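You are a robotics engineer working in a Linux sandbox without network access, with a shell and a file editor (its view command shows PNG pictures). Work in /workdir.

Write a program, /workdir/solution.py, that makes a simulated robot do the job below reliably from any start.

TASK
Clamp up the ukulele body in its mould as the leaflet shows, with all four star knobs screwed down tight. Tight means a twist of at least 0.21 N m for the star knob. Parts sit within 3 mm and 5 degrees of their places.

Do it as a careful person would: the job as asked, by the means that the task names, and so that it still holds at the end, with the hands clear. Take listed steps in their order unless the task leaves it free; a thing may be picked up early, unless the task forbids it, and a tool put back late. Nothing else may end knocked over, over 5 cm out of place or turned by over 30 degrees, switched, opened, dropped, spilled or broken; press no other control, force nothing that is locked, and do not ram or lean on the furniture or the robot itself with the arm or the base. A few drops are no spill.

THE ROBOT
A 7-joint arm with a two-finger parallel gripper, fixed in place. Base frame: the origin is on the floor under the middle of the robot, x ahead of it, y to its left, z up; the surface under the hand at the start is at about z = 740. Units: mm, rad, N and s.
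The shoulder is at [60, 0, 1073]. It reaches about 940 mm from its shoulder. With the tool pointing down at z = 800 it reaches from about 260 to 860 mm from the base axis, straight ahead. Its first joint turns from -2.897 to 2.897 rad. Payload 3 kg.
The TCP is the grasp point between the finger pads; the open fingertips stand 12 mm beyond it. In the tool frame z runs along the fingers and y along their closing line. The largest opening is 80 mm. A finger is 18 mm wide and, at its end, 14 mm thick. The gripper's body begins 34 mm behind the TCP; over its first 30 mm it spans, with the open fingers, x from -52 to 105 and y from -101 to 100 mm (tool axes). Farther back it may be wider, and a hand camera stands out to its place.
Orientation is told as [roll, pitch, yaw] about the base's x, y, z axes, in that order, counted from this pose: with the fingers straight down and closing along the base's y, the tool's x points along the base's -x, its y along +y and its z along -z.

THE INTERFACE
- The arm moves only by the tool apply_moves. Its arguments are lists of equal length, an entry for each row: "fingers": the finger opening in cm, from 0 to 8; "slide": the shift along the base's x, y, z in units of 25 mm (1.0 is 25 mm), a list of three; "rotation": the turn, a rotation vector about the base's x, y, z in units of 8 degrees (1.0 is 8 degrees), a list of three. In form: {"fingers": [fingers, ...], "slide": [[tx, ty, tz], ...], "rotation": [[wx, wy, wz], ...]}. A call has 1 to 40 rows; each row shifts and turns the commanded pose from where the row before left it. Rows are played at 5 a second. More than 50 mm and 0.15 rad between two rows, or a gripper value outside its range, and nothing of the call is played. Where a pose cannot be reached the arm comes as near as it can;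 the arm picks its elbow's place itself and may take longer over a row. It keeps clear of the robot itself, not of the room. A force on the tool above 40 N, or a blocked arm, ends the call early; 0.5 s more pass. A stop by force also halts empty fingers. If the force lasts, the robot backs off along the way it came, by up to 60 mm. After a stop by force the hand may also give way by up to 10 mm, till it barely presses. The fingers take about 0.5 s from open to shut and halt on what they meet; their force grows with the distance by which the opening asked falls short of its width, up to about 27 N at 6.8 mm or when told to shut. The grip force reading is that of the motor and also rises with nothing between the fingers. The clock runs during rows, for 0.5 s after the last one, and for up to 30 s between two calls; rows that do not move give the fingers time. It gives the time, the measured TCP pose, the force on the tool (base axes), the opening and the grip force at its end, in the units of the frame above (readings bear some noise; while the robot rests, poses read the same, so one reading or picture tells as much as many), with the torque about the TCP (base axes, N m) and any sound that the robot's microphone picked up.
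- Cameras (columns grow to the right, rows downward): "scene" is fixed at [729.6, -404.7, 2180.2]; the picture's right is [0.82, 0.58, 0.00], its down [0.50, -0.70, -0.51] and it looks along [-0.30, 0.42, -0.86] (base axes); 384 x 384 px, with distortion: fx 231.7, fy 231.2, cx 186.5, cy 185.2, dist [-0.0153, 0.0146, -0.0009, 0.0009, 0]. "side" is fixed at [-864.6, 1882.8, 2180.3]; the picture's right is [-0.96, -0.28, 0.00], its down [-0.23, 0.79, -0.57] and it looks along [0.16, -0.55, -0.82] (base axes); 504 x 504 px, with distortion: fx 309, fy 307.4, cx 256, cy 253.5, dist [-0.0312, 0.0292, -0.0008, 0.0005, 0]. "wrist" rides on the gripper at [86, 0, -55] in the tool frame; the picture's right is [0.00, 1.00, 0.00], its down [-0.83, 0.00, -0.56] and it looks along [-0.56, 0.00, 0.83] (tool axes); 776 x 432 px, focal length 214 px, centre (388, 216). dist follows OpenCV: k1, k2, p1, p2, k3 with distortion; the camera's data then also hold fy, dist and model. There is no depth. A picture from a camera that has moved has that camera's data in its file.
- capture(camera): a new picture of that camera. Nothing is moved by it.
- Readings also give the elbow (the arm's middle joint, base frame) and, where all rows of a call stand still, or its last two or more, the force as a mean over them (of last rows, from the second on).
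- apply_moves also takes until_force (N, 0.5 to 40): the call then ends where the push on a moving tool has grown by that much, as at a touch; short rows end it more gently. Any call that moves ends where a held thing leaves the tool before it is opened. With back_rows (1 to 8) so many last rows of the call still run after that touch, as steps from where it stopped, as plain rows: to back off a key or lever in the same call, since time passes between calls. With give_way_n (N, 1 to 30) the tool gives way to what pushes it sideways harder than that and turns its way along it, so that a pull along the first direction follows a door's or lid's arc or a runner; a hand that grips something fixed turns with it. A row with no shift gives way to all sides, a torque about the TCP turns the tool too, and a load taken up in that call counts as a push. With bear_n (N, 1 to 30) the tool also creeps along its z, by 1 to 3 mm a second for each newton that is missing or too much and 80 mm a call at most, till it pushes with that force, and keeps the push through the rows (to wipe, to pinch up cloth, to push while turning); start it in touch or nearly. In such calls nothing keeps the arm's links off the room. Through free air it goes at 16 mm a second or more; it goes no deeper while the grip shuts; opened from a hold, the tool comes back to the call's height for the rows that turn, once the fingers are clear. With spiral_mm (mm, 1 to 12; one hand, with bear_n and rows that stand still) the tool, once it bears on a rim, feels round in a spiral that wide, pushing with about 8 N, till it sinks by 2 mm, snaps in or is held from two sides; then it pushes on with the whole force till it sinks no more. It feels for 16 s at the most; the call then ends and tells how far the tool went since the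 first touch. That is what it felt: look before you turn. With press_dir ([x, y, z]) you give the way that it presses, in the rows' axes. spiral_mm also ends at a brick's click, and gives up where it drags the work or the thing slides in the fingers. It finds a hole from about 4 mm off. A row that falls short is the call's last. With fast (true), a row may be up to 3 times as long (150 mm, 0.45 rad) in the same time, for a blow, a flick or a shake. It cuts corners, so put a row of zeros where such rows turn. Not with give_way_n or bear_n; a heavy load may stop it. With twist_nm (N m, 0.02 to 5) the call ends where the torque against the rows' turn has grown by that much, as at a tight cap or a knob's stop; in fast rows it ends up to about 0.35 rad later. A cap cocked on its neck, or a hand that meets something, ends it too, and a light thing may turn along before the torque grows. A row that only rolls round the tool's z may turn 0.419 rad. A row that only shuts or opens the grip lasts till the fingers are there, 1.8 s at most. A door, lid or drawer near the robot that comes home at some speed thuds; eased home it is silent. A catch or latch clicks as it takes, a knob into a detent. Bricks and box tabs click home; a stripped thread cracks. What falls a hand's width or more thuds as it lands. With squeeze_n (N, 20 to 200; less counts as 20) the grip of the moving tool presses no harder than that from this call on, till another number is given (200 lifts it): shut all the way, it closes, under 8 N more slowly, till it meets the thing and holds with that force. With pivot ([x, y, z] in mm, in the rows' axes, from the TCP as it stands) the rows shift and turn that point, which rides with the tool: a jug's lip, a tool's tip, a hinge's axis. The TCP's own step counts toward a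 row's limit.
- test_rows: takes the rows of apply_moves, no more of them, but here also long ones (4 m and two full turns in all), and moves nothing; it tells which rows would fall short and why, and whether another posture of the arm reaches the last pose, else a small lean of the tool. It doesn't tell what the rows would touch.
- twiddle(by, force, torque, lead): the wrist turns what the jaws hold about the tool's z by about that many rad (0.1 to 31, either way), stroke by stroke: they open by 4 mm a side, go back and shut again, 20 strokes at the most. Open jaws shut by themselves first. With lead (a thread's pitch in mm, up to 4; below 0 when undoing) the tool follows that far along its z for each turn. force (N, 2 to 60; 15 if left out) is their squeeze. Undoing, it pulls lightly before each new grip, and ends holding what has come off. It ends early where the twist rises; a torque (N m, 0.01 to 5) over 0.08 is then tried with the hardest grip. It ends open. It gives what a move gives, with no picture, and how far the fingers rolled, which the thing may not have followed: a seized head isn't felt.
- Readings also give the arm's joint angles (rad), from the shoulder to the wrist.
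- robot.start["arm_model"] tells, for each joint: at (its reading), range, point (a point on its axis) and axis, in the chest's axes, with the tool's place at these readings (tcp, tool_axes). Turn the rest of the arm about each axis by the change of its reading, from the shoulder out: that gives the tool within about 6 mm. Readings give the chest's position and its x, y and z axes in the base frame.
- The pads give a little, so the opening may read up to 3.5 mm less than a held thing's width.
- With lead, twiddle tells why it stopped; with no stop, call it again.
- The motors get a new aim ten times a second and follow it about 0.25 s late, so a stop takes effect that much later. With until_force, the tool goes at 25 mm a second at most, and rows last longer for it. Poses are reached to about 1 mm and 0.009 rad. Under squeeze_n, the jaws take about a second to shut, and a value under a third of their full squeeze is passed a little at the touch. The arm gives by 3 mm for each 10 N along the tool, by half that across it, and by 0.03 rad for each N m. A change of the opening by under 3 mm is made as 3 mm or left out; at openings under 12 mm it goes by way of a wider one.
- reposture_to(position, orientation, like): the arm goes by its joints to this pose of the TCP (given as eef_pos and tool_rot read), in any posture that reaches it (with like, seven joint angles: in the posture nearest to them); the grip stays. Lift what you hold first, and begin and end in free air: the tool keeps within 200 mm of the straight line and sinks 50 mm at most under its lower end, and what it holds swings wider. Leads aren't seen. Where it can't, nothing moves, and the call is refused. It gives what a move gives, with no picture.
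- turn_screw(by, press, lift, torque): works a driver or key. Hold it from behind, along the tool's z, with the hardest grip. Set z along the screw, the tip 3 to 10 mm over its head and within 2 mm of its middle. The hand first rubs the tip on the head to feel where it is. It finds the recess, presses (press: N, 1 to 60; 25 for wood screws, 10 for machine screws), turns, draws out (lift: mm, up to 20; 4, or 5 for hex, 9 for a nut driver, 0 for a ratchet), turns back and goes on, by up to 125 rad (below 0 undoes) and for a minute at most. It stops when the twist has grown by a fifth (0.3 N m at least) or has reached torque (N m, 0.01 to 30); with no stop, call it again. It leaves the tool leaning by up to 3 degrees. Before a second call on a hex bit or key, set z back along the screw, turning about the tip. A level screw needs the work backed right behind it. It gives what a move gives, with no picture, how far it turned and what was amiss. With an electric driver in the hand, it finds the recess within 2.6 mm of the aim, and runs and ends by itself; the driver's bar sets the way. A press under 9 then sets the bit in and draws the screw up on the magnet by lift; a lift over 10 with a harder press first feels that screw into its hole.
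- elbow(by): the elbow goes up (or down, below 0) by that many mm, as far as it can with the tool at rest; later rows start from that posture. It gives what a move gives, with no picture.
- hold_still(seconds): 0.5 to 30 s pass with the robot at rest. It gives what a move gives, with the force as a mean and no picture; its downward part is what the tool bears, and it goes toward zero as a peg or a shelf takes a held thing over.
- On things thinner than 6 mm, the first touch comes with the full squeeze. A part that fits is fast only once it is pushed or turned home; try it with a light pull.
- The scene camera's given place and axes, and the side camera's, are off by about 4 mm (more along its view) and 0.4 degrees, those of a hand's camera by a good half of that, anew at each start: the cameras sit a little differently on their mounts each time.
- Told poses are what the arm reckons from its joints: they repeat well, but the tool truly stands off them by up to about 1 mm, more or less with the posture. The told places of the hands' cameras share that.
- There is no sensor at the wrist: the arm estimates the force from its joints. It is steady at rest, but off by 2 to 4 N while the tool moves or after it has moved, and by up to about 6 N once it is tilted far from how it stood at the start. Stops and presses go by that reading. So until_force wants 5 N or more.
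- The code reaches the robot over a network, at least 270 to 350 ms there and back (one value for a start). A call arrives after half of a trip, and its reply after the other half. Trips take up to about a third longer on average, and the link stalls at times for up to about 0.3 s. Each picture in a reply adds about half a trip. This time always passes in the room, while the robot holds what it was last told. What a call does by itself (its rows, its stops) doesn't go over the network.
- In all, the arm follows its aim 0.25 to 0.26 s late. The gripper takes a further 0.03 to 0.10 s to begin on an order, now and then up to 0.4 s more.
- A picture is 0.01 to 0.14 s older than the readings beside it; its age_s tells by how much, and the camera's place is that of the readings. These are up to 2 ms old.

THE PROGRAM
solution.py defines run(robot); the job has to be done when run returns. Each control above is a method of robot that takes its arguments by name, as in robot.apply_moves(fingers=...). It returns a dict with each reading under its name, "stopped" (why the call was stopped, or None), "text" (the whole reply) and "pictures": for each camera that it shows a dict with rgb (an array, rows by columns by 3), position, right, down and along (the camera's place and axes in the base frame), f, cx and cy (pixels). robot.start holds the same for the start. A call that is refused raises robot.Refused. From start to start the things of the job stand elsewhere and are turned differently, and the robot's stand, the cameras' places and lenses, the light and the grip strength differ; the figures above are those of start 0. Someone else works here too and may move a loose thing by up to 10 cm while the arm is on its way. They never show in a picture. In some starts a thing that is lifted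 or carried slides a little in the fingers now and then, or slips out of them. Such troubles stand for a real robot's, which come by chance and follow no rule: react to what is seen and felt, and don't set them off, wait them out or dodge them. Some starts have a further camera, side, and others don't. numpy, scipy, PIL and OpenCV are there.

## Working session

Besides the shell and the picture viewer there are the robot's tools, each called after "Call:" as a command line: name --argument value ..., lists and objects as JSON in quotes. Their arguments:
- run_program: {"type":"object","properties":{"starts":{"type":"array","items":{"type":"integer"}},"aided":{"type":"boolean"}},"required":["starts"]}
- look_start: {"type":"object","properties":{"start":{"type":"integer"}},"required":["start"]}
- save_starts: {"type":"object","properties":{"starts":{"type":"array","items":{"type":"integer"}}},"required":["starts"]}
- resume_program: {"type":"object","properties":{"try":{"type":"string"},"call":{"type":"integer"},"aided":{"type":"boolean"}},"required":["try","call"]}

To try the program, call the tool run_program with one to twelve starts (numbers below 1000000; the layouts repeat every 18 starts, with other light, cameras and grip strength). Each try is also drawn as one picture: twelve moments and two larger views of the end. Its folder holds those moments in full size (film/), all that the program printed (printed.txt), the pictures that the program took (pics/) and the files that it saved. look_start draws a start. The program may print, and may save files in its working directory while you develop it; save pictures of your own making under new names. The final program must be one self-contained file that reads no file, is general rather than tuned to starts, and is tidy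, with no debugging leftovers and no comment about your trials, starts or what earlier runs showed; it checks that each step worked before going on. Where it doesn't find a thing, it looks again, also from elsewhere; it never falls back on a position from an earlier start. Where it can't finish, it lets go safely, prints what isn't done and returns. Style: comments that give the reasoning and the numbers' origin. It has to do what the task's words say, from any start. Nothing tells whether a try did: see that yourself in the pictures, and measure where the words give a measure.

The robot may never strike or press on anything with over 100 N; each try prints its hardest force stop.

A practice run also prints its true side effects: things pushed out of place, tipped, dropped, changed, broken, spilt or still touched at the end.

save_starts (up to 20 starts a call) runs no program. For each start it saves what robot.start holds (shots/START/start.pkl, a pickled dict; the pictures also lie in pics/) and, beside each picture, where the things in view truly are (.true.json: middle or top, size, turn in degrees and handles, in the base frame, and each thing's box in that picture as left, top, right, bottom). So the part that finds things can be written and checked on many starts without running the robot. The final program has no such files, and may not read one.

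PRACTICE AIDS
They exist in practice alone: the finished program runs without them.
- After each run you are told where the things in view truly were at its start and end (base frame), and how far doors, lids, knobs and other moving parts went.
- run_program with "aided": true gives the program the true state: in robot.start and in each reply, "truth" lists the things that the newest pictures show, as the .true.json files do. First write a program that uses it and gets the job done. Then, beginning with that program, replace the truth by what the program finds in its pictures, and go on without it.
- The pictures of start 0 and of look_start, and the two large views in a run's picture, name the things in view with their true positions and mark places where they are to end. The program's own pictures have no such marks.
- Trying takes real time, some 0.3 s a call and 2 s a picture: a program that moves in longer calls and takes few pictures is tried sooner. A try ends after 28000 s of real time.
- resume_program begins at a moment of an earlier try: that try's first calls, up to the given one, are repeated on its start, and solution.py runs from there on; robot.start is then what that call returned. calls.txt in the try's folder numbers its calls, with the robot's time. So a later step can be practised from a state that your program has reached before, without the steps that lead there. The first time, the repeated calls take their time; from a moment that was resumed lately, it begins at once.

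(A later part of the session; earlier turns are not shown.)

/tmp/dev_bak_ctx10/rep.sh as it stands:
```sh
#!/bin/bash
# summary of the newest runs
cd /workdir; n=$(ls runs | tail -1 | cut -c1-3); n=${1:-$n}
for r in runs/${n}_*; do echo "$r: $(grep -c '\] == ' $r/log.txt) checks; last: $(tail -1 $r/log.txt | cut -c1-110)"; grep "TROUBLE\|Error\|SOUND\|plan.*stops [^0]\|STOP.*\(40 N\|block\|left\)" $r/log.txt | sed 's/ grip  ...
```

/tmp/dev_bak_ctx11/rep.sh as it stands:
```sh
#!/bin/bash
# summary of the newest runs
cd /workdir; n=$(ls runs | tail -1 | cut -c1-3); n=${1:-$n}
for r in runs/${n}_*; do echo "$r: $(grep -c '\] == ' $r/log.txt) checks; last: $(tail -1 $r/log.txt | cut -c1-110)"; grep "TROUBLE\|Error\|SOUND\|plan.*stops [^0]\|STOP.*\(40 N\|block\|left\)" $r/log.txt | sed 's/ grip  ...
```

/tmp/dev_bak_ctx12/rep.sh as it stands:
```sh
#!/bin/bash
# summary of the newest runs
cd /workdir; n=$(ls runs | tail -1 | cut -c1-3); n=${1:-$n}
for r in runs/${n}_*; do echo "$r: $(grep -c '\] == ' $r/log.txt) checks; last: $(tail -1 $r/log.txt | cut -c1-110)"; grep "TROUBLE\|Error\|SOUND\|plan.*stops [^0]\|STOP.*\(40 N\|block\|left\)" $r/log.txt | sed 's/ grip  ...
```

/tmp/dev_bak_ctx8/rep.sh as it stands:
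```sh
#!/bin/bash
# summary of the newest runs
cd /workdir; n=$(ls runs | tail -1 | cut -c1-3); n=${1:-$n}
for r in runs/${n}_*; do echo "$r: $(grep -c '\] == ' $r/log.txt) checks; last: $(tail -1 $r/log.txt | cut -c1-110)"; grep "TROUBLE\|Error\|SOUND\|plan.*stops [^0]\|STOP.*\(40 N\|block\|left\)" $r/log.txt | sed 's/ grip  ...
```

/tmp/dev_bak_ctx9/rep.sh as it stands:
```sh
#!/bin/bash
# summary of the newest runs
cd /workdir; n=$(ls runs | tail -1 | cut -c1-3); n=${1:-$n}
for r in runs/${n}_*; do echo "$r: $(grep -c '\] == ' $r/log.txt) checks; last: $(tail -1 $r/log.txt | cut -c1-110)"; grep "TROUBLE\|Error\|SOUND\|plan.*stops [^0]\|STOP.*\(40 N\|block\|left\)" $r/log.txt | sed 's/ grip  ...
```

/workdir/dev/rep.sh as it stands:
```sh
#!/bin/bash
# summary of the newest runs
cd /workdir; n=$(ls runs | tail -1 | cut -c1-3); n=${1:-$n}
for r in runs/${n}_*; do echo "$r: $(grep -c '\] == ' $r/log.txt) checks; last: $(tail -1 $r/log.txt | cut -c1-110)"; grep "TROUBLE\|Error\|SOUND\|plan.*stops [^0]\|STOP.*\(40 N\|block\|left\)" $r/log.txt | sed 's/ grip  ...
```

Call:
run_program --starts '[180,186,196,192,183,184,193,181,182,185,189,197]'

```text
start 180: the program ran to its end; ended at 2316 s after 1092 calls; force stops 0; side effects: none; picture: runs/054_start180/film.png
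truly, at the start (base frame, mm): bent side middle [427.0, -322.0, 778.0], turned 180.0 degrees; bent side middle [427.0, -208.0, 778.0], turned 180.0 degrees; neck block middle [712.0, -249.0, 751.0], turned -167.0 degrees; tail block middle [705.0, -140.0, 747.0], turned -85.0 degrees; waist spreader middle [692.0, -382.0, 749.0], turned -101.0 degrees; medium brace middle [575.0, -408.0, 766.0], turned -90.0 degrees; short brace middle [575.0, -325.0, 766.0], turned 0.0 degrees; long brace middle [395.0, -408.0, 766.0], turned -90.0 degrees; soundboard middle [460.0, 288.0, 768.0], turned 0.0 degrees; clamp bar middle [585.0, 20.0, 787.0], turned 0.0 degrees; clamp bar middle [637.0, 20.0, 787.0], turned 0.0 degrees; thick washer middle [370.0, 402.0, 764.0], turned -90.0 degrees; thick washer middle [440.0, 402.0, 764.0], turned -90.0 degrees; thick washer middle [510.0, 402.0, 764.0], turned -90.0 degrees; thick washer middle [580.0, 402.0, 764.0], turned -90.0 degrees; star knob middle [292.0, 440.0, 762.0], turned 130.0 degrees
truly, at the end (base frame, mm): bent side middle [470.0, 20.0, 787.0], turned -90.0 degrees; bent side middle [386.0, 20.0, 787.0], turned -90.0 degrees; neck block middle [428.0, -81.0, 787.0], turned -90.0 degrees; waist spreader middle [428.0, -6.0, 774.0], turned -90.0 degrees; long brace middle [428.0, 75.0, 806.0], turned -90.0 degrees; soundboard middle [428.0, 20.0, 813.0], turned -90.0 degrees; clamp bar middle [429.0, 76.0, 822.0], turned -90.0 degrees; clamp bar middle [428.0, -53.0, 822.0], turned -90.0 degrees; thick washer middle [532.0, 77.0, 832.0], turned 89.0 degrees; thick washer middle [325.0, -54.0, 832.0], turned -116.0 degrees; star knob middle [532.0, 76.0, 843.0], turned -61.0 degrees; star knob middle [325.0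, -54.0, 843.0], turned 88.0 degrees; star knob middle [531.0, -54.0, 843.0], turned 115.0 degrees; star knob middle [326.0, 76.0, 843.0], turned -119.0 degrees; body mould middle [428.0, 20.0, 800.0], turned -90.0 degrees; mould workboard middle [475.0, 20.0, 759.0], turned -90.0 degrees
done

start 186: the program ran to its end; ended at 1624 s after 802 calls; force stops 0; side effects: none; picture: runs/054_start186/film.png
truly, at the start (base frame, mm): bent side middle [671.0, 145.0, 778.0], turned -135.0 degrees; bent side middle [590.0, 226.0, 778.0], turned -135.0 degrees; neck block middle [716.0, 423.0, 778.0], turned 55.0 degrees; tail block middle [826.0, 341.0, 765.0], turned -140.0 degrees; waist spreader middle [773.0, 332.0, 765.0], turned 29.0 degrees; medium brace middle [837.0, 189.0, 766.0], turned -45.0 degrees; short brace middle [778.0, 247.0, 766.0], turned 45.0 degrees; long brace middle [709.0, 62.0, 766.0], turned -45.0 degrees; soundboard middle [263.0, 600.0, 768.0], turned 45.0 degrees; clamp bar middle [541.0, 499.0, 787.0], turned 45.0 degrees; clamp bar middle [578.0, 535.0, 787.0], turned 45.0 degrees; thick washer middle [267.0, 765.0, 764.0], turned -45.0 degrees; star knob middle [40.0, 674.0, 749.0], turned -160.0 degrees; star knob middle [83.0, 714.0, 749.0], turned 53.0 degrees; star knob middle [158.0, 726.0, 762.0], turned -45.0 degrees; star knob middle [354.0, 757.0, 762.0], turned -32.0 degrees
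truly, at the end (base frame, mm): bent side middle [461.0, 417.0, 787.0], turned -45.0 degrees; bent side middle [401.0, 358.0, 787.0], turned -45.0 degrees; neck block middle [502.0, 316.0, 787.0], turned 135.0 degrees; tail block middle [356.0, 461.0, 787.0], turned -44.0 degrees; waist spreader middle [449.0, 369.0, 774.0], turned -45.0 degrees; medium brace middle [487.0, 331.0, 806.0], turned -45.0 degrees; short brace middle [436.0, 382.0, 806.0], turned -45.0 degrees; long brace middle [392.0, 427.0, 806.0], turned -45.0 degrees; soundboard middle [430.0, 387.0, 813.0], turned -45.0 degrees; clamp bar middle [391.0, 428.0, 822.0], turned -45.0 degrees; clamp bar middle [483.0, 336.0, 822.0], turned -45.0 degrees; thick washer middle [463.0, 500.0, 832.0], turned -156.0 degrees; thick washer middle [318.0, 354.0, 832.0], turned -160.0 degrees; thick washer middle [410.0, 263.0, 832.0], turned -155.0 degrees; star knob middle [556.0, 408.0, 843.0], turned 124.0 degrees; star knob middle [410.0, 262.0, 843.0], turned 0.0 degrees
done

start 196: the program ran to its end; ended at 1591 s after 832 calls; force stops 0; side effects: none; picture: runs/054_start196/film.png
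truly, at the start (base frame, mm): bent side middle [477.0, -272.0, 778.0], turned -180.0 degrees; bent side middle [477.0, -158.0, 778.0], turned -180.0 degrees; neck block middle [637.0, -133.0, 778.0], turned 67.0 degrees; tail block middle [732.0, -325.0, 765.0], turned 101.0 degrees; waist spreader middle [707.0, -122.0, 765.0], turned 155.0 degrees; medium brace middle [625.0, -358.0, 766.0], turned -90.0 degrees; short brace middle [625.0, -275.0, 766.0], turned 0.0 degrees; long brace middle [445.0, -358.0, 766.0], turned -90.0 degrees; soundboard middle [510.0, 338.0, 768.0], turned 0.0 degrees; clamp bar middle [635.0, 70.0, 787.0], turned 0.0 degrees; clamp bar middle [687.0, 70.0, 787.0], turned 0.0 degrees; thick washer middle [420.0, 452.0, 764.0], turned -90.0 degrees; thick washer middle [490.0, 452.0, 764.0], turned -90.0 degrees; thick washer middle [560.0, 452.0, 764.0], turned -90.0 degrees; thick washer middle [630.0, 452.0, 764.0], turned -90.0 degrees; star knob middle [347.0, 459.0, 762.0], turned 61.0 degrees
truly, at the end (base frame, mm): bent side middle [520.0, 70.0, 787.0], turned -90.0 degrees; bent side middle [436.0, 69.0, 787.0], turned -90.0 degrees; neck block middle [478.0, -32.0, 787.0], turned 90.0 degrees; waist spreader middle [478.0, 42.0, 774.0], turned 90.0 degrees; long brace middle [478.0, 124.0, 806.0], turned -90.0 degrees; soundboard middle [478.0, 69.0, 813.0], turned -90.0 degrees; clamp bar middle [478.0, 126.0, 822.0], turned -90.0 degrees; clamp bar middle [479.0, -5.0, 822.0], turned -90.0 degrees; thick washer middle [581.0, 125.0, 832.0], turned 91.0 degrees; thick washer middle [375.0, -6.0, 832.0], turned -114.0 degrees; star knob middle [375.0, 125.0, 842.0], turned -95.0 degrees; star knob middle [375.0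, -5.0, 842.0], turned -175.0 degrees; star knob middle [581.0, 125.0, 843.0], turned -138.0 degrees; star knob middle [581.0, -5.0, 843.0], turned 64.0 degrees; body mould middle [478.0, 69.0, 800.0], turned -90.0 degrees; mould workboard middle [525.0, 70.0, 759.0], turned -90.0 degrees
done

start 192: the program ran to its end; ended at 2041 s after 972 calls; force stops 0; side effects: none; picture: runs/054_start192/film.png
truly, at the start (base frame, mm): bent side middle [427.0, -372.0, 778.0], turned 180.0 degrees; bent side middle [427.0, -258.0, 778.0], turned -180.0 degrees; neck block middle [590.0, -294.0, 778.0], turned -102.0 degrees; tail block middle [680.0, -428.0, 765.0], turned -91.0 degrees; waist spreader middle [658.0, -340.0, 765.0], turned 27.0 degrees; medium brace middle [575.0, -458.0, 766.0], turned -90.0 degrees; short brace middle [575.0, -375.0, 766.0], turned 0.0 degrees; long brace middle [395.0, -458.0, 766.0], turned -90.0 degrees; soundboard middle [460.0, 238.0, 768.0], turned 0.0 degrees; clamp bar middle [585.0, -30.0, 787.0], turned 0.0 degrees; clamp bar middle [637.0, -30.0, 787.0], turned 0.0 degrees; thick washer middle [370.0, 352.0, 764.0], turned -90.0 degrees; thick washer middle [440.0, 352.0, 764.0], turned -90.0 degrees; thick washer middle [510.0, 352.0, 764.0], turned -90.0 degrees; thick washer middle [580.0, 352.0, 764.0], turned -90.0 degrees; star knob middle [291.0, 448.0, 749.0], turned -76.0 degrees
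truly, at the end (base frame, mm): bent side middle [470.0, -30.0, 787.0], turned -90.0 degrees; bent side middle [385.0, -31.0, 787.0], turned -90.0 degrees; neck block middle [428.0, -131.0, 787.0], turned -89.0 degrees; tail block middle [428.0, 74.0, 787.0], turned -91.0 degrees; waist spreader middle [428.0, -57.0, 774.0], turned 90.0 degrees; medium brace middle [428.0, -111.0, 806.0], turned -90.0 degrees; short brace middle [427.0, -39.0, 806.0], turned -90.0 degrees; long brace middle [427.0, 24.0, 806.0], turned -90.0 degrees; soundboard middle [428.0, -30.0, 813.0], turned -90.0 degrees; clamp bar middle [428.0, 25.0, 822.0], turned -90.0 degrees; clamp bar middle [428.0, -104.0, 822.0], turned -90.0 degrees; thick washer middle [530.0, 26.0, 832.0], turned 89.0 degrees; thick washer middle [325.0, -104.0, 832.0], turned -118.0 degrees; star knob middle [530.0, -105.0, 843.0], turned 179.0 degrees; star knob middle [324.0, -104.0, 843.0], turned 154.0 degrees; star knob middle [531.0, 25.0, 843.0], turned 168.0 degrees
truly, parts that move: care kit box right side turns from 90 (shut) to 0 (open) degrees: 0 at the start, 0 to 0 on the way, 0 at the end
done

start 183: the program ran to its end; ended at 2033 s after 987 calls; force stops 0; side effects: none; picture: runs/054_start183/film.png
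truly, at the start (base frame, mm): bent side middle [427.0, -272.0, 778.0], turned -180.0 degrees; bent side middle [427.0, -157.0, 778.0], turned -180.0 degrees; neck block middle [619.0, -172.0, 778.0], turned 18.0 degrees; tail block middle [707.0, -181.0, 747.0], turned 43.0 degrees; waist spreader middle [656.0, -278.0, 765.0], turned -34.0 degrees; medium brace middle [575.0, -358.0, 766.0], turned -90.0 degrees; short brace middle [575.0, -275.0, 766.0], turned 0.0 degrees; long brace middle [395.0, -358.0, 766.0], turned -90.0 degrees; soundboard middle [460.0, 338.0, 768.0], turned 0.0 degrees; clamp bar middle [585.0, 70.0, 787.0], turned 0.0 degrees; clamp bar middle [637.0, 70.0, 787.0], turned 0.0 degrees; thick washer middle [440.0, 452.0, 764.0], turned -90.0 degrees; thick washer middle [510.0, 452.0, 764.0], turned -90.0 degrees; thick washer middle [580.0, 452.0, 764.0], turned -90.0 degrees; star knob middle [422.0, 525.0, 762.0], turned -37.0 degrees; star knob middle [475.0, 502.0, 762.0], turned -90.0 degrees
truly, at the end (base frame, mm): bent side middle [470.0, 70.0, 787.0], turned -90.0 degrees; bent side middle [385.0, 69.0, 787.0], turned -90.0 degrees; neck block middle [428.0, -31.0, 787.0], turned 90.0 degrees; tail block middle [427.0, 174.0, 787.0], turned -89.0 degrees; waist spreader middle [428.0, 43.0, 774.0], turned -90.0 degrees; soundboard middle [428.0, 69.0, 813.0], turned -90.0 degrees; clamp bar middle [428.0, 125.0, 822.0], turned -90.0 degrees; clamp bar middle [429.0, -4.0, 822.0], turned -90.0 degrees; thick washer middle [530.0, 125.0, 832.0], turned -165.0 degrees; thick washer middle [324.0, 125.0, 832.0], turned -135.0 degrees; star knob middle [531.0, 126.0, 843.0], turned -111.0 degrees; star knob middle [531.0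, -4.0, 843.0], turned 101.0 degrees; star knob middle [325.0, 125.0, 843.0], turned 143.0 degrees; body mould middle [428.0, 69.0, 800.0], turned -90.0 degrees; mould workboard middle [475.0, 70.0, 759.0], turned -90.0 degrees; mould leaflet middle [827.0, 150.0, 873.0], turned -86.0 degrees
done

start 184: the program ran to its end; ended at 1783 s after 895 calls; force stops 0; side effects: none; picture: runs/054_start184/film.png
truly, at the start (base frame, mm): bent side middle [577.0, -322.0, 778.0], turned -180.0 degrees; bent side middle [577.0, -208.0, 778.0], turned -180.0 degrees; neck block middle [839.0, -258.0, 765.0], turned -161.0 degrees; tail block middle [831.0, -329.0, 765.0], turned 160.0 degrees; waist spreader middle [776.0, -295.0, 765.0], turned 11.0 degrees; medium brace middle [725.0, -408.0, 766.0], turned -90.0 degrees; short brace middle [725.0, -325.0, 766.0], turned 0.0 degrees; long brace middle [545.0, -408.0, 766.0], turned -90.0 degrees; soundboard middle [610.0, 288.0, 768.0], turned 0.0 degrees; clamp bar middle [735.0, 20.0, 787.0], turned 0.0 degrees; clamp bar middle [787.0, 20.0, 787.0], turned 0.0 degrees; thick washer middle [520.0, 402.0, 764.0], turned -90.0 degrees; thick washer middle [590.0, 402.0, 764.0], turned -90.0 degrees; thick washer middle [660.0, 402.0, 764.0], turned -90.0 degrees; thick washer middle [730.0, 402.0, 764.0], turned -90.0 degrees; star knob middle [506.0, 450.0, 762.0], turned -84.0 degrees
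truly, at the end (base frame, mm): bent side middle [621.0, 20.0, 787.0], turned -90.0 degrees; bent side middle [536.0, 20.0, 787.0], turned -90.0 degrees; neck block middle [578.0, -81.0, 787.0], turned -89.0 degrees; tail block middle [578.0, 124.0, 787.0], turned 90.0 degrees; waist spreader middle [579.0, -7.0, 774.0], turned -90.0 degrees; long brace middle [579.0, 75.0, 806.0], turned -90.0 degrees; soundboard middle [578.0, 20.0, 813.0], turned -90.0 degrees; clamp bar middle [578.0, 75.0, 822.0], turned -90.0 degrees; clamp bar middle [579.0, -55.0, 822.0], turned -90.0 degrees; thick washer middle [681.0, 76.0, 832.0], turned 179.0 degrees; thick washer middle [475.0, -54.0, 832.0], turned 179.0 degrees; star knob middle [681.0, 76.0, 843.0], turned 95.0 degrees; star knob middle [475.0, -54.0, 843.0], turned 61.0 degrees; star knob middle [475.0, 76.0, 843.0], turned -101.0 degrees; star knob middle [681.0, -54.0, 843.0], turned -50.0 degrees; body mould middle [578.0, 20.0, 800.0], turned -90.0 degrees
truly, parts that move: care kit box right side turns from 90 (shut) to 0 (open) degrees: 0 at the start, 0 to 0 on the way, 0 at the end
done

start 193: the program ran to its end; ended at 1986 s after 958 calls; force stops 0; side effects: none; picture: runs/054_start193/film.png
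truly, at the start (base frame, mm): bent side middle [627.0, -322.0, 778.0], turned 180.0 degrees; bent side middle [627.0, -208.0, 778.0], turned 180.0 degrees; neck block middle [785.0, -226.0, 778.0], turned -68.0 degrees; tail block middle [850.0, -128.0, 778.0], turned 120.0 degrees; waist spreader middle [894.0, -300.0, 749.0], turned -99.0 degrees; medium brace middle [775.0, -408.0, 766.0], turned -90.0 degrees; short brace middle [775.0, -325.0, 766.0], turned 0.0 degrees; long brace middle [595.0, -408.0, 766.0], turned -90.0 degrees; soundboard middle [660.0, 288.0, 768.0], turned 0.0 degrees; clamp bar middle [785.0, 20.0, 787.0], turned 0.0 degrees; clamp bar middle [837.0, 20.0, 787.0], turned 0.0 degrees; thick washer middle [570.0, 402.0, 764.0], turned -90.0 degrees; thick washer middle [640.0, 402.0, 764.0], turned -90.0 degrees; thick washer middle [710.0, 402.0, 764.0], turned -90.0 degrees; thick washer middle [780.0, 402.0, 764.0], turned -90.0 degrees; star knob middle [489.0, 501.0, 749.0], turned -85.0 degrees
truly, at the end (base frame, mm): bent side middle [671.0, 19.0, 787.0], turned -90.0 degrees; bent side middle [586.0, 20.0, 787.0], turned -90.0 degrees; neck block middle [628.0, -81.0, 787.0], turned -90.0 degrees; tail block middle [629.0, 124.0, 787.0], turned -89.0 degrees; waist spreader middle [629.0, -7.0, 774.0], turned -91.0 degrees; medium brace middle [628.0, -61.0, 806.0], turned -90.0 degrees; short brace middle [628.0, 11.0, 806.0], turned -90.0 degrees; long brace middle [628.0, 74.0, 806.0], turned -90.0 degrees; soundboard middle [629.0, 19.0, 813.0], turned -90.0 degrees; clamp bar middle [628.0, 75.0, 822.0], turned -90.0 degrees; clamp bar middle [628.0, -54.0, 822.0], turned -90.0 degrees; thick washer middle [731.0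, 75.0, 832.0], turned -115.0 degrees; thick washer middle [526.0, 76.0, 832.0], turned -106.0 degrees; star knob middle [731.0, 76.0, 843.0], turned -159.0 degrees; star knob middle [525.0, -54.0, 843.0], turned 58.0 degrees; star knob middle [731.0, -54.0, 843.0], turned 88.0 degrees
done

start 181: the program ran to its end; ended at 1704 s after 856 calls; force stops 0; side effects: none; picture: runs/054_start181/film.png
truly, at the start (base frame, mm): bent side middle [565.0, 109.0, 778.0], turned -135.0 degrees; bent side middle [484.0, 190.0, 778.0], turned -135.0 degrees; neck block middle [612.0, 376.0, 778.0], turned -139.0 degrees; tail block middle [745.0, 305.0, 747.0], turned -64.0 degrees; waist spreader middle [652.0, 283.0, 765.0], turned 32.0 degrees; medium brace middle [730.0, 153.0, 766.0], turned -45.0 degrees; short brace middle [672.0, 212.0, 766.0], turned 45.0 degrees; long brace middle [603.0, 26.0, 766.0], turned -45.0 degrees; soundboard middle [157.0, 564.0, 768.0], turned 45.0 degrees; clamp bar middle [435.0, 463.0, 787.0], turned 45.0 degrees; clamp bar middle [472.0, 500.0, 787.0], turned 45.0 degrees; body mould middle [324.0, 352.0, 800.0], turned -45.0 degrees; mould workboard middle [357.0, 385.0, 759.0], turned -45.0 degrees
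truly, at the end (base frame, mm): bent side middle [355.0, 382.0, 787.0], turned -45.0 degrees; bent side middle [295.0, 322.0, 787.0], turned -45.0 degrees; neck block middle [396.0, 281.0, 787.0], turned -44.0 degrees; tail block middle [251.0, 425.0, 787.0], turned 135.0 degrees; waist spreader middle [344.0, 333.0, 774.0], turned -45.0 degrees; soundboard middle [325.0, 352.0, 813.0], turned -45.0 degrees; clamp bar middle [285.0, 392.0, 822.0], turned -45.0 degrees; clamp bar middle [377.0, 300.0, 822.0], turned -45.0 degrees; thick washer middle [357.0, 464.0, 832.0], turned -155.0 degrees; thick washer middle [304.0, 227.0, 832.0], turned -171.0 degrees; star knob middle [449.0, 372.0, 843.0], turned -9.0 degrees; star knob middle [357.0, 464.0, 843.0], turned -176.0 degrees; star knob middle [304.0, 226.0, 843.0], turned 63.0 degrees; body mould middle [324.0, 352.0, 800.0], turned -45.0 degrees; mould workboard middle [357.0, 386.0, 759.0], turned -45.0 degrees; mould leaflet middle [583.0, 636.0, 873.0], turned -44.0 degrees
done

start 182: the program ran to its end; ended at 2015 s after 1050 calls; force stops 0; side effects: none; picture: runs/054_start182/film.png
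truly, at the start (base frame, mm): bent side middle [671.0, 74.0, 778.0], turned -135.0 degrees; bent side middle [590.0, 155.0, 778.0], turned -135.0 degrees; neck block middle [720.0, 284.0, 778.0], turned -101.0 degrees; tail block middle [829.0, 294.0, 765.0], turned 146.0 degrees; waist spreader middle [882.0, 234.0, 749.0], turned 31.0 degrees; medium brace middle [837.0, 118.0, 766.0], turned -45.0 degrees; short brace middle [778.0, 177.0, 766.0], turned 45.0 degrees; long brace middle [709.0, -9.0, 766.0], turned -45.0 degrees; soundboard middle [263.0, 529.0, 768.0], turned 45.0 degrees; clamp bar middle [541.0, 428.0, 787.0], turned 45.0 degrees; clamp bar middle [578.0, 465.0, 787.0], turned 45.0 degrees; thick washer middle [168.0, 595.0, 764.0], turned -45.0 degrees; thick washer middle [218.0, 645.0, 764.0], turned -45.0 degrees; thick washer middle [267.0, 694.0, 764.0], turned -45.0 degrees; star knob middle [226.0, 713.0, 762.0], turned -132.0 degrees; body mould middle [430.0, 317.0, 800.0], turned -45.0 degrees
truly, at the end (base frame, mm): bent side middle [461.0, 346.0, 787.0], turned -45.0 degrees; bent side middle [401.0, 286.0, 787.0], turned -45.0 degrees; neck block middle [502.0, 245.0, 787.0], turned -45.0 degrees; tail block middle [357.0, 390.0, 787.0], turned -45.0 degrees; waist spreader middle [449.0, 297.0, 774.0], turned -45.0 degrees; medium brace middle [488.0, 260.0, 806.0], turned -45.0 degrees; long brace middle [391.0, 354.0, 806.0], turned -45.0 degrees; soundboard middle [431.0, 316.0, 813.0], turned -45.0 degrees; clamp bar middle [391.0, 357.0, 822.0], turned -45.0 degrees; clamp bar middle [483.0, 263.0, 822.0], turned -45.0 degrees; thick washer middle [463.0, 429.0, 831.0], turned 179.0 degrees; thick washer middle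 [318.0, 283.0, 832.0], turned -161.0 degrees; star knob middle [318.0, 283.0, 843.0], turned -16.0 degrees; star knob middle [556.0, 337.0, 842.0], turned -163.0 degrees; star knob middle [464.0, 429.0, 842.0], turned -28.0 degrees; body mould middle [431.0, 316.0, 800.0], turned -45.0 degrees
done

start 185: the program ran to its end; ended at 1792 s after 886 calls; force stops 0; side effects: none; picture: runs/054_start185/film.png
truly, at the start (base frame, mm): bent side middle [601.0, 74.0, 778.0], turned -135.0 degrees; bent side middle [519.0, 155.0, 778.0], turned -135.0 degrees; neck block middle [647.0, 343.0, 778.0], turned 142.0 degrees; tail block middle [809.0, 247.0, 747.0], turned 126.0 degrees; waist spreader middle [749.0, 294.0, 760.0], turned 159.0 degrees; medium brace middle [766.0, 118.0, 766.0], turned -45.0 degrees; short brace middle [707.0, 177.0, 766.0], turned 45.0 degrees; long brace middle [639.0, -9.0, 766.0], turned -45.0 degrees; soundboard middle [192.0, 529.0, 768.0], turned 45.0 degrees; clamp bar middle [470.0, 428.0, 787.0], turned 45.0 degrees; clamp bar middle [507.0, 465.0, 787.0], turned 45.0 degrees; thick washer middle [48.0, 546.0, 764.0], turned -45.0 degrees; thick washer middle [98.0, 595.0, 764.0], turned -45.0 degrees; thick washer middle [147.0, 645.0, 764.0], turned -45.0 degrees; thick washer middle [197.0, 694.0, 764.0], turned -45.0 degrees; star knob middle [-47.0, 594.0, 753.0], turned 43.0 degrees
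truly, at the end (base frame, mm): bent side middle [390.0, 346.0, 787.0], turned -45.0 degrees; bent side middle [330.0, 286.0, 787.0], turned -45.0 degrees; neck block middle [431.0, 245.0, 787.0], turned 135.0 degrees; tail block middle [286.0, 391.0, 787.0], turned -45.0 degrees; waist spreader middle [379.0, 298.0, 774.0], turned 135.0 degrees; medium brace middle [416.0, 260.0, 806.0], turned -45.0 degrees; short brace middle [366.0, 311.0, 806.0], turned -45.0 degrees; long brace middle [321.0, 355.0, 806.0], turned -45.0 degrees; soundboard middle [360.0, 316.0, 813.0], turned -45.0 degrees; clamp bar middle [321.0, 356.0, 822.0], turned -46.0 degrees; clamp bar middle [413.0, 264.0, 822.0], turned -45.0 degrees; thick washer middle [394.0, 428.0, 831.0], turned 149.0 degrees; thick washer middle [339.0, 192.0, 831.0], turned 147.0 degrees; star knob middle [339.0, 191.0, 842.0], turned 180.0 degrees; star knob middle [247.0, 283.0, 842.0], turned -17.0 degrees; star knob middle [394.0, 429.0, 842.0], turned -138.0 degrees
done

start 189: the program ran to its end; ended at 1897 s after 977 calls; force stops 0; side effects: none; picture: runs/054_start189/film.png
truly, at the start (base frame, mm): bent side middle [636.0, 109.0, 778.0], turned -135.0 degrees; bent side middle [555.0, 190.0, 778.0], turned -135.0 degrees; neck block middle [757.0, 355.0, 765.0], turned 164.0 degrees; tail block middle [695.0, 333.0, 778.0], turned -64.0 degrees; waist spreader middle [828.0, 298.0, 749.0], turned -91.0 degrees; medium brace middle [801.0, 153.0, 766.0], turned -45.0 degrees; short brace middle [742.0, 212.0, 766.0], turned 45.0 degrees; long brace middle [674.0, 26.0, 766.0], turned -45.0 degrees; soundboard middle [228.0, 564.0, 768.0], turned 45.0 degrees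; clamp bar middle [506.0, 463.0, 787.0], turned 45.0 degrees; clamp bar middle [542.0, 500.0, 787.0], turned 45.0 degrees; star knob middle [-56.0, 606.0, 749.0], turned -109.0 degrees; star knob middle [6.0, 641.0, 749.0], turned -148.0 degrees; star knob middle [83.0, 651.0, 762.0], turned -149.0 degrees; star knob middle [212.0, 815.0, 762.0], turned 104.0 degrees; body mould middle [395.0, 352.0, 800.0], turned -45.0 degrees
truly, at the end (base frame, mm): bent side middle [424.0, 382.0, 787.0], turned -45.0 degrees; bent side middle [365.0, 323.0, 787.0], turned -45.0 degrees; neck block middle [466.0, 282.0, 787.0], turned 136.0 degrees; tail block middle [321.0, 426.0, 787.0], turned -45.0 degrees; waist spreader middle [414.0, 334.0, 774.0], turned -45.0 degrees; medium brace middle [451.0, 296.0, 806.0], turned -45.0 degrees; short brace middle [400.0, 346.0, 806.0], turned -45.0 degrees; long brace middle [355.0, 391.0, 806.0], turned -45.0 degrees; soundboard middle [395.0, 353.0, 813.0], turned -45.0 degrees; clamp bar middle [355.0, 393.0, 822.0], turned -45.0 degrees; clamp bar middle [447.0, 301.0, 822.0], turned -45.0 degrees; thick washer middle [427.0, 465.0, 831.0], turned -136.0 degrees; thick washer middle [374.0, 227.0, 831.0], turned -160.0 degrees; star knob middle [374.0, 227.0, 842.0], turned 62.0 degrees; star knob middle [282.0, 319.0, 842.0], turned 46.0 degrees; star knob middle [520.0, 373.0, 842.0], turned 43.0 degrees
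done

start 197: the program ran to its end; ended at 1764 s after 891 calls; force stops 0; side effects: none; picture: runs/054_start197/film.png
truly, at the start (base frame, mm): bent side middle [477.0, -222.0, 778.0], turned -180.0 degrees; bent side middle [477.0, -107.0, 778.0], turned -180.0 degrees; neck block middle [741.0, -261.0, 765.0], turned -102.0 degrees; tail block middle [741.0, -154.0, 765.0], turned 143.0 degrees; waist spreader middle [658.0, -85.0, 765.0], turned -177.0 degrees; medium brace middle [625.0, -308.0, 766.0], turned -90.0 degrees; short brace middle [625.0, -225.0, 766.0], turned 0.0 degrees; long brace middle [445.0, -308.0, 766.0], turned -90.0 degrees; soundboard middle [510.0, 388.0, 768.0], turned 0.0 degrees; clamp bar middle [635.0, 120.0, 787.0], turned 0.0 degrees; clamp bar middle [687.0, 120.0, 787.0], turned 0.0 degrees; thick washer middle [420.0, 502.0, 764.0], turned -90.0 degrees; thick washer middle [490.0, 502.0, 764.0], turned -90.0 degrees; thick washer middle [560.0, 502.0, 764.0], turned -90.0 degrees; thick washer middle [630.0, 502.0, 764.0], turned -90.0 degrees; star knob middle [473.0, 591.0, 753.0], turned -12.0 degrees
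truly, at the end (base frame, mm): bent side middle [521.0, 120.0, 787.0], turned -90.0 degrees; bent side middle [436.0, 119.0, 787.0], turned -90.0 degrees; neck block middle [478.0, 19.0, 787.0], turned -90.0 degrees; tail block middle [479.0, 224.0, 787.0], turned -90.0 degrees; waist spreader middle [479.0, 93.0, 774.0], turned 90.0 degrees; medium brace middle [478.0, 40.0, 806.0], turned -90.0 degrees; short brace middle [478.0, 111.0, 806.0], turned -90.0 degrees; long brace middle [479.0, 174.0, 806.0], turned -90.0 degrees; soundboard middle [478.0, 119.0, 813.0], turned -90.0 degrees; clamp bar middle [480.0, 176.0, 822.0], turned -90.0 degrees; clamp bar middle [478.0, 45.0, 822.0], turned -90.0 degrees; thick washer middle [582.0, 176.0, 831.0], turned -120.0 degrees; thick washer middle [376.0, 177.0, 831.0], turned -121.0 degrees; thick washer middle [375.0, 46.0, 831.0], turned -102.0 degrees; star knob middle [375.0, 46.0, 842.0], turned 45.0 degrees; star knob middle [581.0, 46.0, 842.0], turned -61.0 degrees
done
```

```bash
cd /workdir; dev/rep.sh "" 12
```

```text
runs/054_start180: 19 checks; last: [156 c1090 2085s]   knob [  0.35  -1.28   0.72  -0.55   0.04 114.71] 0.82
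[28 c105 449s] plan neck block stops 2 cost 9.33 tilt [0. 0.]
[31 c123 477s] plan neck block stops 1 cost 6.24 tilt [54. 36.]
[35 c147 504s]    STOP apply_moves stopped in row 13: the held thing left the tool; the commanded pose is now the measured one [430.6, -160.
[35 c147 504s]    SOUND heard: thud
[35 c147 504s] TROUBLE a part slipped from the fingers 0.0 [   1.76 -180.9   900.7 ] 0, -0.0002], [0.0, 1.0, 0.0001], [0.0002, -0.0001, 1.0]
[42 c175 575s] plan tail block stops 2 cost 10.74 tilt [0. 0.]
[45 c191 600s] plan tail block stops 1 cost 6.99 tilt [54. 36.]
[52 c228 640s] plan waist spreader stops 2 cost 12.09 tilt [54. 36.]
[55 c244 659s] plan waist spreader stops 1 cost 6.4 tilt [54. 36.]
[119 c693 1302s] plan star knob stops 1 cost 7.77 tilt [36.    0.87]
[128 c778 1457s] plan star knob stops 1 cost 11.0 tilt [17.9 36. ]
runs/054_start181: 19 checks; last: [138 c854 1596s]   knob [ 1.82 -0.54  0.65 -0.29 -0.54 65.88] 0.85
[23 c77 318s] TROUBLE the bent side isn't where it was 12.7 [   9.06 -206.61  854.1 ] , 2.508, -0.044, 0.459, -0.862] | elbow: [184.9, 57.0,
[34 c126 498s] plan tail block stops 2 cost 10.53 tilt [36. 36.]
[37 c142 528s] plan tail block stops 1 cost 6.46 tilt [54. 36.]
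[107 c560 1077s] plan star knob stops 1 cost 7.8 tilt [36.    0.87]
runs/054_start182: 19 checks; last: [165 c1048 1772s]   knob [ 2.12 -0.04 -0.07 -0.15 -0.79 92.53] 0.87
[34 c133 398s] plan waist spreader stops anyhow cost 9.0 tilt [38.42 38.42]
[37 c149 417s] plan waist spreader stops 2 cost 10.98 tilt [45. 45.]
[40 c165 437s] plan waist spreader stops 1 cost 5.85 tilt [45. 45.]
[66 c308 621s] TROUBLE the medium brace doesn't go in 6.2 [-37.75 -79.36 867.8 ] 0]
[77 c371 729s] TROUBLE the medium brace doesn't go in 6.2 [ 32.96 -79.86 823.9 ] 0]
runs/054_start183: 19 checks; last: [139 c985 1944s]   knob [   0.5    -0.94    0.14    0.32   -0.36 -139.06] 0.73
[34 c126 503s] plan tail block stops 2 cost 10.82 tilt [4.65 0.  ]
[37 c142 533s] plan tail block stops 1 cost 6.82 tilt [54. 36.]
[111 c625 1239s] plan star knob stops 1 cost 10.54 tilt [17.13 36.  ]
runs/054_start184: 19 checks; last: [141 c893 1550s]   knob [   1.35   -1.52    0.22    0.17   -0.51 -110.23] 0.91
[56 c255 537s] TROUBLE the medium brace doesn't go in 5.9 [-37.5  -79.49 828.3 ]
[112 c639 1122s] plan star knob stops anyhow cost 8.46 tilt [39.85 39.85]
[115 c655 1141s] plan star knob stops 1 cost 6.47 tilt [ 8.13 45.  ]
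runs/054_start185: 19 checks; last: [141 c884 1640s]   knob [ 2.12  0.09  0.1   0.16 -0.75 50.4 ] 0.82
[34 c128 498s] plan tail block stops 2 cost 10.54 tilt [0. 0.]
[37 c144 525s] plan tail block stops 1 cost 6.87 tilt [54. 36.]
[113 c630 1194s] plan star knob stops 1 cost 8.35 tilt [36.    0.87]
runs/054_start186: 19 checks; last: [126 c800 1482s]   knob [  2.23  -0.15   0.51   0.62  -0.31 -40.38] 0.88
runs/054_start189: 19 checks; last: [151 c975 1691s]   knob [   1.82   -0.57    0.57    0.21   -0.39 -122.45] 0.87
[34 c133 381s] plan waist spreader stops 2 cost 12.03 tilt [45. 45.]
[37 c149 399s] plan waist spreader stops 1 cost 5.42 tilt [45. 45.]
[115 c654 1171s] plan star knob stops 2 cost 16.59 tilt [54. 36.]
[118 c670 1190s] plan star knob stops 1 cost 7.81 tilt [36.    0.87]
runs/054_start192: 19 checks; last: [134 c970 1901s]   knob [  0.05  -2.     0.7   -0.46   0.36 179.07] 0.82
[25 c83 348s] TROUBLE the bent side isn't where it was 12.8 [   8.64 -205.79  854.4 ] , 2.587, 0.12, 0.426, -1.225] | elbow: [173.1, -49.0, 
runs/054_start193: 19 checks; last: [154 c956 1863s]   knob [  1.37  -1.55   0.75  -1.07  -0.06 147.78] 0.88
[36 c139 659s] plan waist spreader stops dragging cost -50.72 tilt [42.36 42.36]
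[40 c158 696s] plan waist spreader stops anyhow cost 6.34 tilt [38. 38.]
[43 c176 719s] plan waist spreader stops 2 cost 10.71 tilt [45. 45.]
[46 c192 738s] plan waist spreader stops 1 cost 5.39 tilt [54. 36.]
[111 c552 1183s] plan star knob stops anyhow cost 7.94 tilt [44.94 44.94]
[114 c570 1207s] plan star knob stops 1 cost 7.57 tilt [18.   18.87]
[129 c728 1481s] plan star knob stops 1 cost 10.36 tilt [54.35 36.  ]
runs/054_start196: 19 checks; last: [133 c830 1505s]   knob [ 0.25 -1.35  0.5  -0.04 -0.73  3.33] 0.87
[77 c342 634s]    STOP apply_moves stopped in row 9: the held thing left the tool; the commanded pose is now the measured one [569.0, 261.6,
[77 c342 634s]    SOUND heard: thud
[77 c342 634s] TROUBLE a part slipped from the fingers 0.0 [ 90.04 191.91 890.5 ] [1.0, -0.0001, 0.0], [0.0001, 1.0, 0.0], [0.0, 0.0, 1.0]] 
runs/054_start197: 19 checks; last: [143 c889 1577s]   knob [ 2.24 -0.49  0.02 -0.13 -0.55 59.33] 0.87
[91 c404 721s] TROUBLE the fingers didn't get hold of the star knob 35.0 [-131.81  453.97  811.7 ] 0]
[106 c551 980s] plan star knob stops 1 cost 8.37 tilt [35.97  0.87]
[115 c636 1138s] plan star knob stops 1 cost 11.0 tilt [17.95 18.87]
```

```bash
cd /workdir; awk '/plan medium brace/{f=1} f{print} /== medium/{if(f)exit}' runs/054_start182/log.txt | grep -v "hop\|guess" | cut -c1-150 | head -90; echo; awk '/plan medium brace/{f=1} f{print} /== medium/{if(f)exit}' runs/054_start184/log.txt | grep -v "hop\|guess" | cut -c1-150 | head -40
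```

```text
[57 c254 528s] plan medium brace stops 0 cost 5.61 grip [-34.    0.    8.5] [0. 1. 0.] tilt [0. 0.]
[58 c257 531s]   refit medium brace [-0.04  0.46  0.06  0.04 -0.05  0.04] 0.95
[58 c260 532s]   gripped 6.2 [0.2 1.3 1.6] [ 0.32  0.39  0.47  0.25  0.17 -0.01]
[59 c264 537s]   held [-2.3   0.13  1.09] [ 0.78 -0.41  0.19] 0.92 6.2
[59 c264 537s]   mould [-0.09  0.21  0.01] [-0.04 -0.07 -0.01] 0.93
[59 c266 539s]    STOP apply_moves stopped in row 2: the force on the tool changed by as much as was asked; the commanded pose now lies on the row's l
[60 c268 541s]   held [-0.73  0.03  0.57] [ 0.69 -0.52 -0.08] 0.94 6.2
[60 c268 541s]   enter 0 stopped in row 2:  [ 0.8  1.1 -0.1] heights -1.99 -0.97 [ 1.59 -0.36  8.02 -0.82 -0.46  0.27]
[61 c274 553s]   held [-0.01  0.05  0.12] [0.52 0.16 0.02] 0.95 6.2
[61 c274 553s]   enter 1.0 None [0.7 1.  3.6] heights -2.3 -2.14 [ 0.1  -0.46  7.28 -0.54  0.05 -0.26]
[61 c275 555s]    STOP apply_moves stopped in row 2: the force on the tool changed by as much as was asked; the commanded pose now lies on the row's l
[61 c275 555s]   down stopped in row 2:  [ 1.2 -0.7  1.2] [ 0.85 -0.58  5.07 -0.42  0.22 -0.38]
[62 c281 567s]   held [-0.95 -0.03  0.43] [ 0.26 -0.31 -0.02] 0.82 6.2
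[62 c281 567s]   enter 1.5 None [0.3 0.7 1.4] heights -4.07 -3.31 [ 0.69 -0.04  5.81 -0.05 -0.37  0.26]
[62 c282 569s]    STOP apply_moves stopped in row 2: the force on the tool changed by as much as was asked; the commanded pose now lies on the row's l
[62 c282 569s]   down stopped in row 2:  [0.9 1.2 2.7] [ 0.74  0.03  5.13 -0.05 -0.26  0.26]
[63 c288 579s]   held [ 0.65  0.05 -1.48] [-0.19  4.8   0.07] 0.9 6.2
[63 c288 579s]   enter 1.0 None [-1.3  0.8  0.9] heights -9.86 -0.44 [-0.54  0.04  4.35  0.42  4.66  0.14]
[64 c294 590s]   held [-0.26 -0.    0.18] [-0.08 -0.18  0.03] 0.93 6.2
[64 c294 590s]   enter 2.0 None [0.5 2.  3.4] heights -2.28 -1.78 [ 1.02 -0.86  7.47  0.1   0.24 -0.3 ]
[65 c300 600s]   held [-0.1   0.    0.08] [-0.14 -0.06  0.  ] 0.95 6.2
[65 c300 600s]   enter 1.5 None [2.7 0.9 7. ] heights -2.45 -1.95 [ 0.71 -0.31  7.3   0.12  0.24  0.33]
[65 c301 602s]    STOP apply_moves stopped in row 2: the force on the tool changed by as much as was asked; the commanded pose now lies on the row's l
[65 c301 602s]   down stopped in row 2:  [1.8 1.2 0.3] [ 0.65 -0.26  5.24  0.35  0.18  0.23]
[66 c307 618s]   held [-2.11  0.07  5.54] [ 0.35 21.46 -0.08] 0.7 6.2
[66 c307 618s]   enter 2.5 None [0.5 0.6 0.1] heights -43.43 -0.61 [ -3.62   1.19 -12.52  -0.61  21.46   0.88]
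[66 c308 621s] TROUBLE the medium brace doesn't go in 6.2 [-37.75 -79.36 867.8 ] 0] | joints allow a turn about the tool's z of: [2.443, -4.189] | che
[67 c314 626s]   held [ 0.17 -0.17 -0.93] [-0.63  0.25  0.29] 0.78 6.2
[67 c316 628s]   set down None [2.3 2.3 0. ] [ 0.2  -0.45  0.2   0.03  0.1   0.1 ]
[68 c320 630s]   refit medium brace [ 0.83 -0.33 -1.56  0.55 -0.55 -0.56] 0.97
[68 c320 631s] plan medium brace stops 0 cost 5.5 grip [-34.    0.    8.5] [-0. -1. -0.] tilt [0. 0.]
[69 c323 633s]   refit medium brace [-0.03 -0.14 -2.33 -0.03  0.13  0.03] 0.97
[69 c326 636s]   gripped 6.2 [-0.6 -0.5  5.9] [ 0.43 -0.88  1.31  0.2  -0.09  0.07]
[70 c330 641s]   held [-0.75  0.08 -1.55] [0.23 0.24 0.12] 0.89 6.2
[70 c330 641s]   mould [-0.2   0.32  0.03] [ 0.06 -0.03  0.02] 0.93
[71 c334 645s]   held [ 0.2  -0.   -0.38] [0.08 2.01 0.08] 0.9 6.2
[71 c334 645s]   enter 0 None [0.8 2.7 2.8] heights -4.23 0.19 [-1.02 -0.28  7.48  0.06  2.2   0.1 ]
[72 c340 660s]   held [-0.19 -0.01 -0.19] [-0.11  1.61 -0.16] 0.91 6.2
[72 c340 660s]   enter 1.0 None [2.  1.7 3.3] heights -3.35 0.15 [-0.5   0.05  7.9   0.    1.74 -0.02]
[73 c346 673s]   held [ 0.07  0.03 -0.18] [ 0.08  1.32 -0.  ] 0.91 6.2
[73 c346 673s]   enter 1.5 None [0.8 1.2 3.5] heights -2.85 0.08 [-0.41 -0.25  8.11 -0.02  1.46  0.04]
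[74 c352 686s]   held [-0.06 -0.01 -0.18] [0.04 1.52 0.04] 0.9 6.2
[74 c352 686s]   enter 1.0 None [1.3 1.2 2.4] heights -3.55 0.25 [-0.84  0.07  7.85 -0.11  1.88 -0.06]
[75 c358 697s]   held [-0.16  0.01 -0.16] [-0.01  0.89 -0.05] 0.86 6.2
[75 c358 697s]   enter 2.0 None [1.  2.4 5.4] heights -1.55 0.14 [ 0.27 -0.99  8.8  -0.22  0.83  0.04]
[76 c364 711s]   held [-0.53 -0.    0.32] [-0.13  1.66 -0.19] 0.88 6.2
[76 c364 711s]   enter 1.5 None [1.2 1.4 3.3] heights -4.17 -0.19 [ 0.36 -0.01  7.32 -0.23  1.97  0.18]
[77 c370 727s]   held [-0.05  0.03 -0.93] [-0.    0.98 -0.08] 0.85 6.2
[77 c370 727s]   enter 2.5 None [ 2.8 -0.9  3.9] heights -2.55 -0.41 [-0.13 -0.41  8.02 -0.08  1.06  0.34]
[77 c371 729s] TROUBLE the medium brace doesn't go in 6.2 [ 32.96 -79.86 823.9 ] 0] | joints allow a turn about the tool's z of: [3.142, -4.189] | che
[78 c375 732s]   held [ 0.19 -0.07  1.16] [0.11 0.49 0.15] 0.88 6.2
[78 c377 734s]   set down None [1.  2.1 0.6] [-0.04  0.66 -0.07 -0.02  0.   -0.04]
[79 c381 736s]   refit medium brace [ 0.06  0.79 -0.77 -0.27  1.02  0.03] 0.94
[79 c381 736s] plan medium brace stops 0 cost 5.5 grip [-34.    0.    8.5] [-0. -1. -0.] tilt [0. 0.]
[80 c384 738s]   refit medium brace [-2.65 -0.68 -0.38  0.01 -0.03  0.16] 0.94
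[80 c387 739s]   gripped 6.2 [1.5 1.  1.1] [ 0.35  0.04  0.16 -0.12 -0.    0.28]
[81 c391 743s]   held [ 1.06  0.09 -1.03] [ 0.23 -1.14  0.11] 0.92 6.2
[81 c391 743s]   mould [-0.2   0.32  0.23] [ 0.07 -0.05  0.04] 0.95
[82 c395 746s]   held [-0.08 -0.01  0.1 ] [ 0.01  0.43 -0.01] 0.95 6.2
[82 c395 746s]   enter 0 None [0.7 0.5 1.1] heights -4.36 -3.52 [-0.19 -0.36  5.56 -0.25  0.4  -0.11]
[82 c396 747s]   down None [1.5 0.9 0.8] [ 0.09 -0.43  0.44 -0.02 -0.11 -0.06]
[83 c400 749s]   refit medium brace [ 0.41 -0.07 -0.24 -0.    0.01  0.  ] 0.95
[83 c400 749s]   refit medium brace [-0.05  0.06 -2.41  1.19 -1.16  0.04] 0.97
[83 c400 749s] == medium brace 0.95 0.97 [ 0.41 -0.07 -0.24 -0.    0.01  0.  ] [ 0.32 -0.18 -1.96  1.25 -1.25 -0.02]

[47 c198 461s] plan medium brace stops 0 cost 5.59 grip [-34.    0.    8.5] [0. 1. 0.] tilt [0. 0.]
[48 c201 464s]   refit medium brace [ 0.49  0.33 -0.09  0.01 -0.03  0.02] 0.97
[48 c204 466s]   gripped 5.9 [-0.4  1.   1.3] [-0.1  -0.43  0.42  0.16 -0.08 -0.13]
[49 c208 471s]   held [-2.23 -0.07  1.39] [-0.16 -0.51 -0.08] 0.9 5.9
[49 c208 471s]   mould [0.26 0.08 0.14] [-0.07 -0.08 -0.08] 0.92
[49 c210 473s]    STOP apply_moves stopped in row 2: the force on the tool changed by as much as was asked; the commanded pose now lies on the row's l
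[50 c212 476s]   held [-0.51  0.03  0.42] [ 0.18 -0.14 -0.08] 0.94 5.9
[50 c212 476s]   enter 0 stopped in row 2:  [-1.2  1.3  1.4] heights -2.54 -2.42 [0.4  0.34 7.02 0.06 0.06 0.06]
[50 c213 477s]    STOP apply_moves stopped in row 3: the force on the tool changed by as much as was asked; the commanded pose now lies on the row's l
[50 c213 477s]   down stopped in row 3:  [-1.4  0.9  7.1] [0.4  0.34 6.92 0.06 0.06 0.06]
[51 c219 486s]   held [-0.14 -0.04  0.14] [-0.09 -0.   -0.03] 0.95 5.9
[51 c219 486s]   enter 1.0 None [1.1 2.7 2.3] heights -2.78 -2.54 [0.23 0.04 6.84 0.15 0.11 0.09]
[51 c220 488s]    STOP apply_moves stopped in row 2: the force on the tool changed by as much as was asked; the commanded pose now lies on the row's l
[51 c220 488s]   down stopped in row 2:  [-0.2  1.5  4. ] [0.13 0.04 6.84 0.15 0.11 0.09]
[52 c226 495s]   held [ 0.11 -0.03 -0.08] [-0.21  0.04  0.01] 0.95 5.9
[52 c226 495s]   enter 1.5 None [-0.7  1.1  2.4] heights -2.87 -2.78 [-0.56 -0.23  6.68 -0.15  0.03 -0.03]
[52 c227 497s]    STOP apply_moves stopped in row 2: the force on the tool changed by as much as was asked; the commanded pose now lies on the row's l
[52 c227 497s]   down stopped in row 2:  [-0.4  0.3  2.8] [-0.82 -0.43  6.19 -0.15  0.32 -0.03]
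[53 c233 506s]   held [-0.17  0.01 -0.1 ] [0.01 0.42 0.  ] 0.95 5.9
[53 c233 506s]   enter 1.0 None [-0.3  0.9  5.4] heights -3.67 -2.73 [ 0.62 -0.43  6.3   0.18  0.46 -0.15]
[53 c234 508s]    STOP apply_moves stopped in row 2: the force on the tool changed by as much as was asked; the commanded pose now lies on the row's l
[53 c234 508s]   down stopped in row 2:  [-1.4  1.3  5.4] [ 0.41 -0.47  6.16  0.07  0.51 -0.04]
[54 c240 517s]   held [ 0.29 -0.03 -0.22] [-0.08  0.42  0.02] 0.93 5.9
[54 c240 517s]   enter 2.0 None [ 0.5 -1.1  4.8] heights -3.28 -2.43 [-0.16 -0.02  6.65 -0.08  0.42 -0.18]
[54 c241 518s]    STOP apply_moves stopped in row 2: the force on the tool changed by as much as was asked; the commanded pose now lies on the row's l
[54 c241 518s]   down stopped in row 2:  [0.6 0.2 3.3] [-0.16  0.02  6.45  0.15  0.42 -0.18]
[55 c247 527s]   held [-0.42  0.    0.15] [-0.12  0.31  0.  ] 0.92 5.9
[55 c247 527s]   enter 1.5 None [0.  0.7 6.3] heights -3.28 -2.62 [0.68 0.13 6.55 0.04 0.33 0.33]
[55 c248 528s]    STOP apply_moves stopped in row 2: the force on the tool changed by as much as was asked; the commanded pose now lies on the row's l
[55 c248 528s]   down stopped in row 2:  [0.1 0.8 1.5] [ 0.58  0.1   6.45 -0.13  0.33  0.33]
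[56 c254 536s]   held [-0.14 -0.    0.17] [ 0.08 -0.04 -0.08] 0.92 5.9
[56 c254 536s]   enter 2.5 None [1.  1.7 3.5] heights -2.19 -1.72 [ 0.23  0.5   7.55  0.07 -0.23  0.13]
[56 c255 537s] TROUBLE the medium brace doesn't go in 5.9 [-37.5  -79.49 828.3 ]  | joints allow a turn about the tool's z of: [2.967, -4.189] | chest
[57 c259 541s]   held [ 1.59  0.09 -1.92] [-0.13  0.84  0.15] 0.93 5.9
[57 c261 543s]   set down None [0.2 1.2 3.4] [ 0.68 -0.38  0.07  0.    0.02 -0.15]
[58 c265 545s]   refit medium brace [-0.01 -0.66 -0.9   0.22 -0.35 -0.  ] 0.96
[58 c265 546s] plan medium brace stops 0 cost 5.48 grip [-34.    0.    8.5] [-0. -1. -0.] tilt [0. 0.]
[59 c268 548s]   refit medium brace [-1.09 -0.32 -0.08  0.03 -0.05  0.15] 0.97
[59 c271 549s]   gripped 5.9 [-0.2  0.6  2.7] [-0.41  0.02  0.24  0.11  0.27 -0.07]
[60 c275 554s]   held [ 0.43  0.08 -0.29] [ 0.11 -1.09  0.01] 0.94 5.9
```

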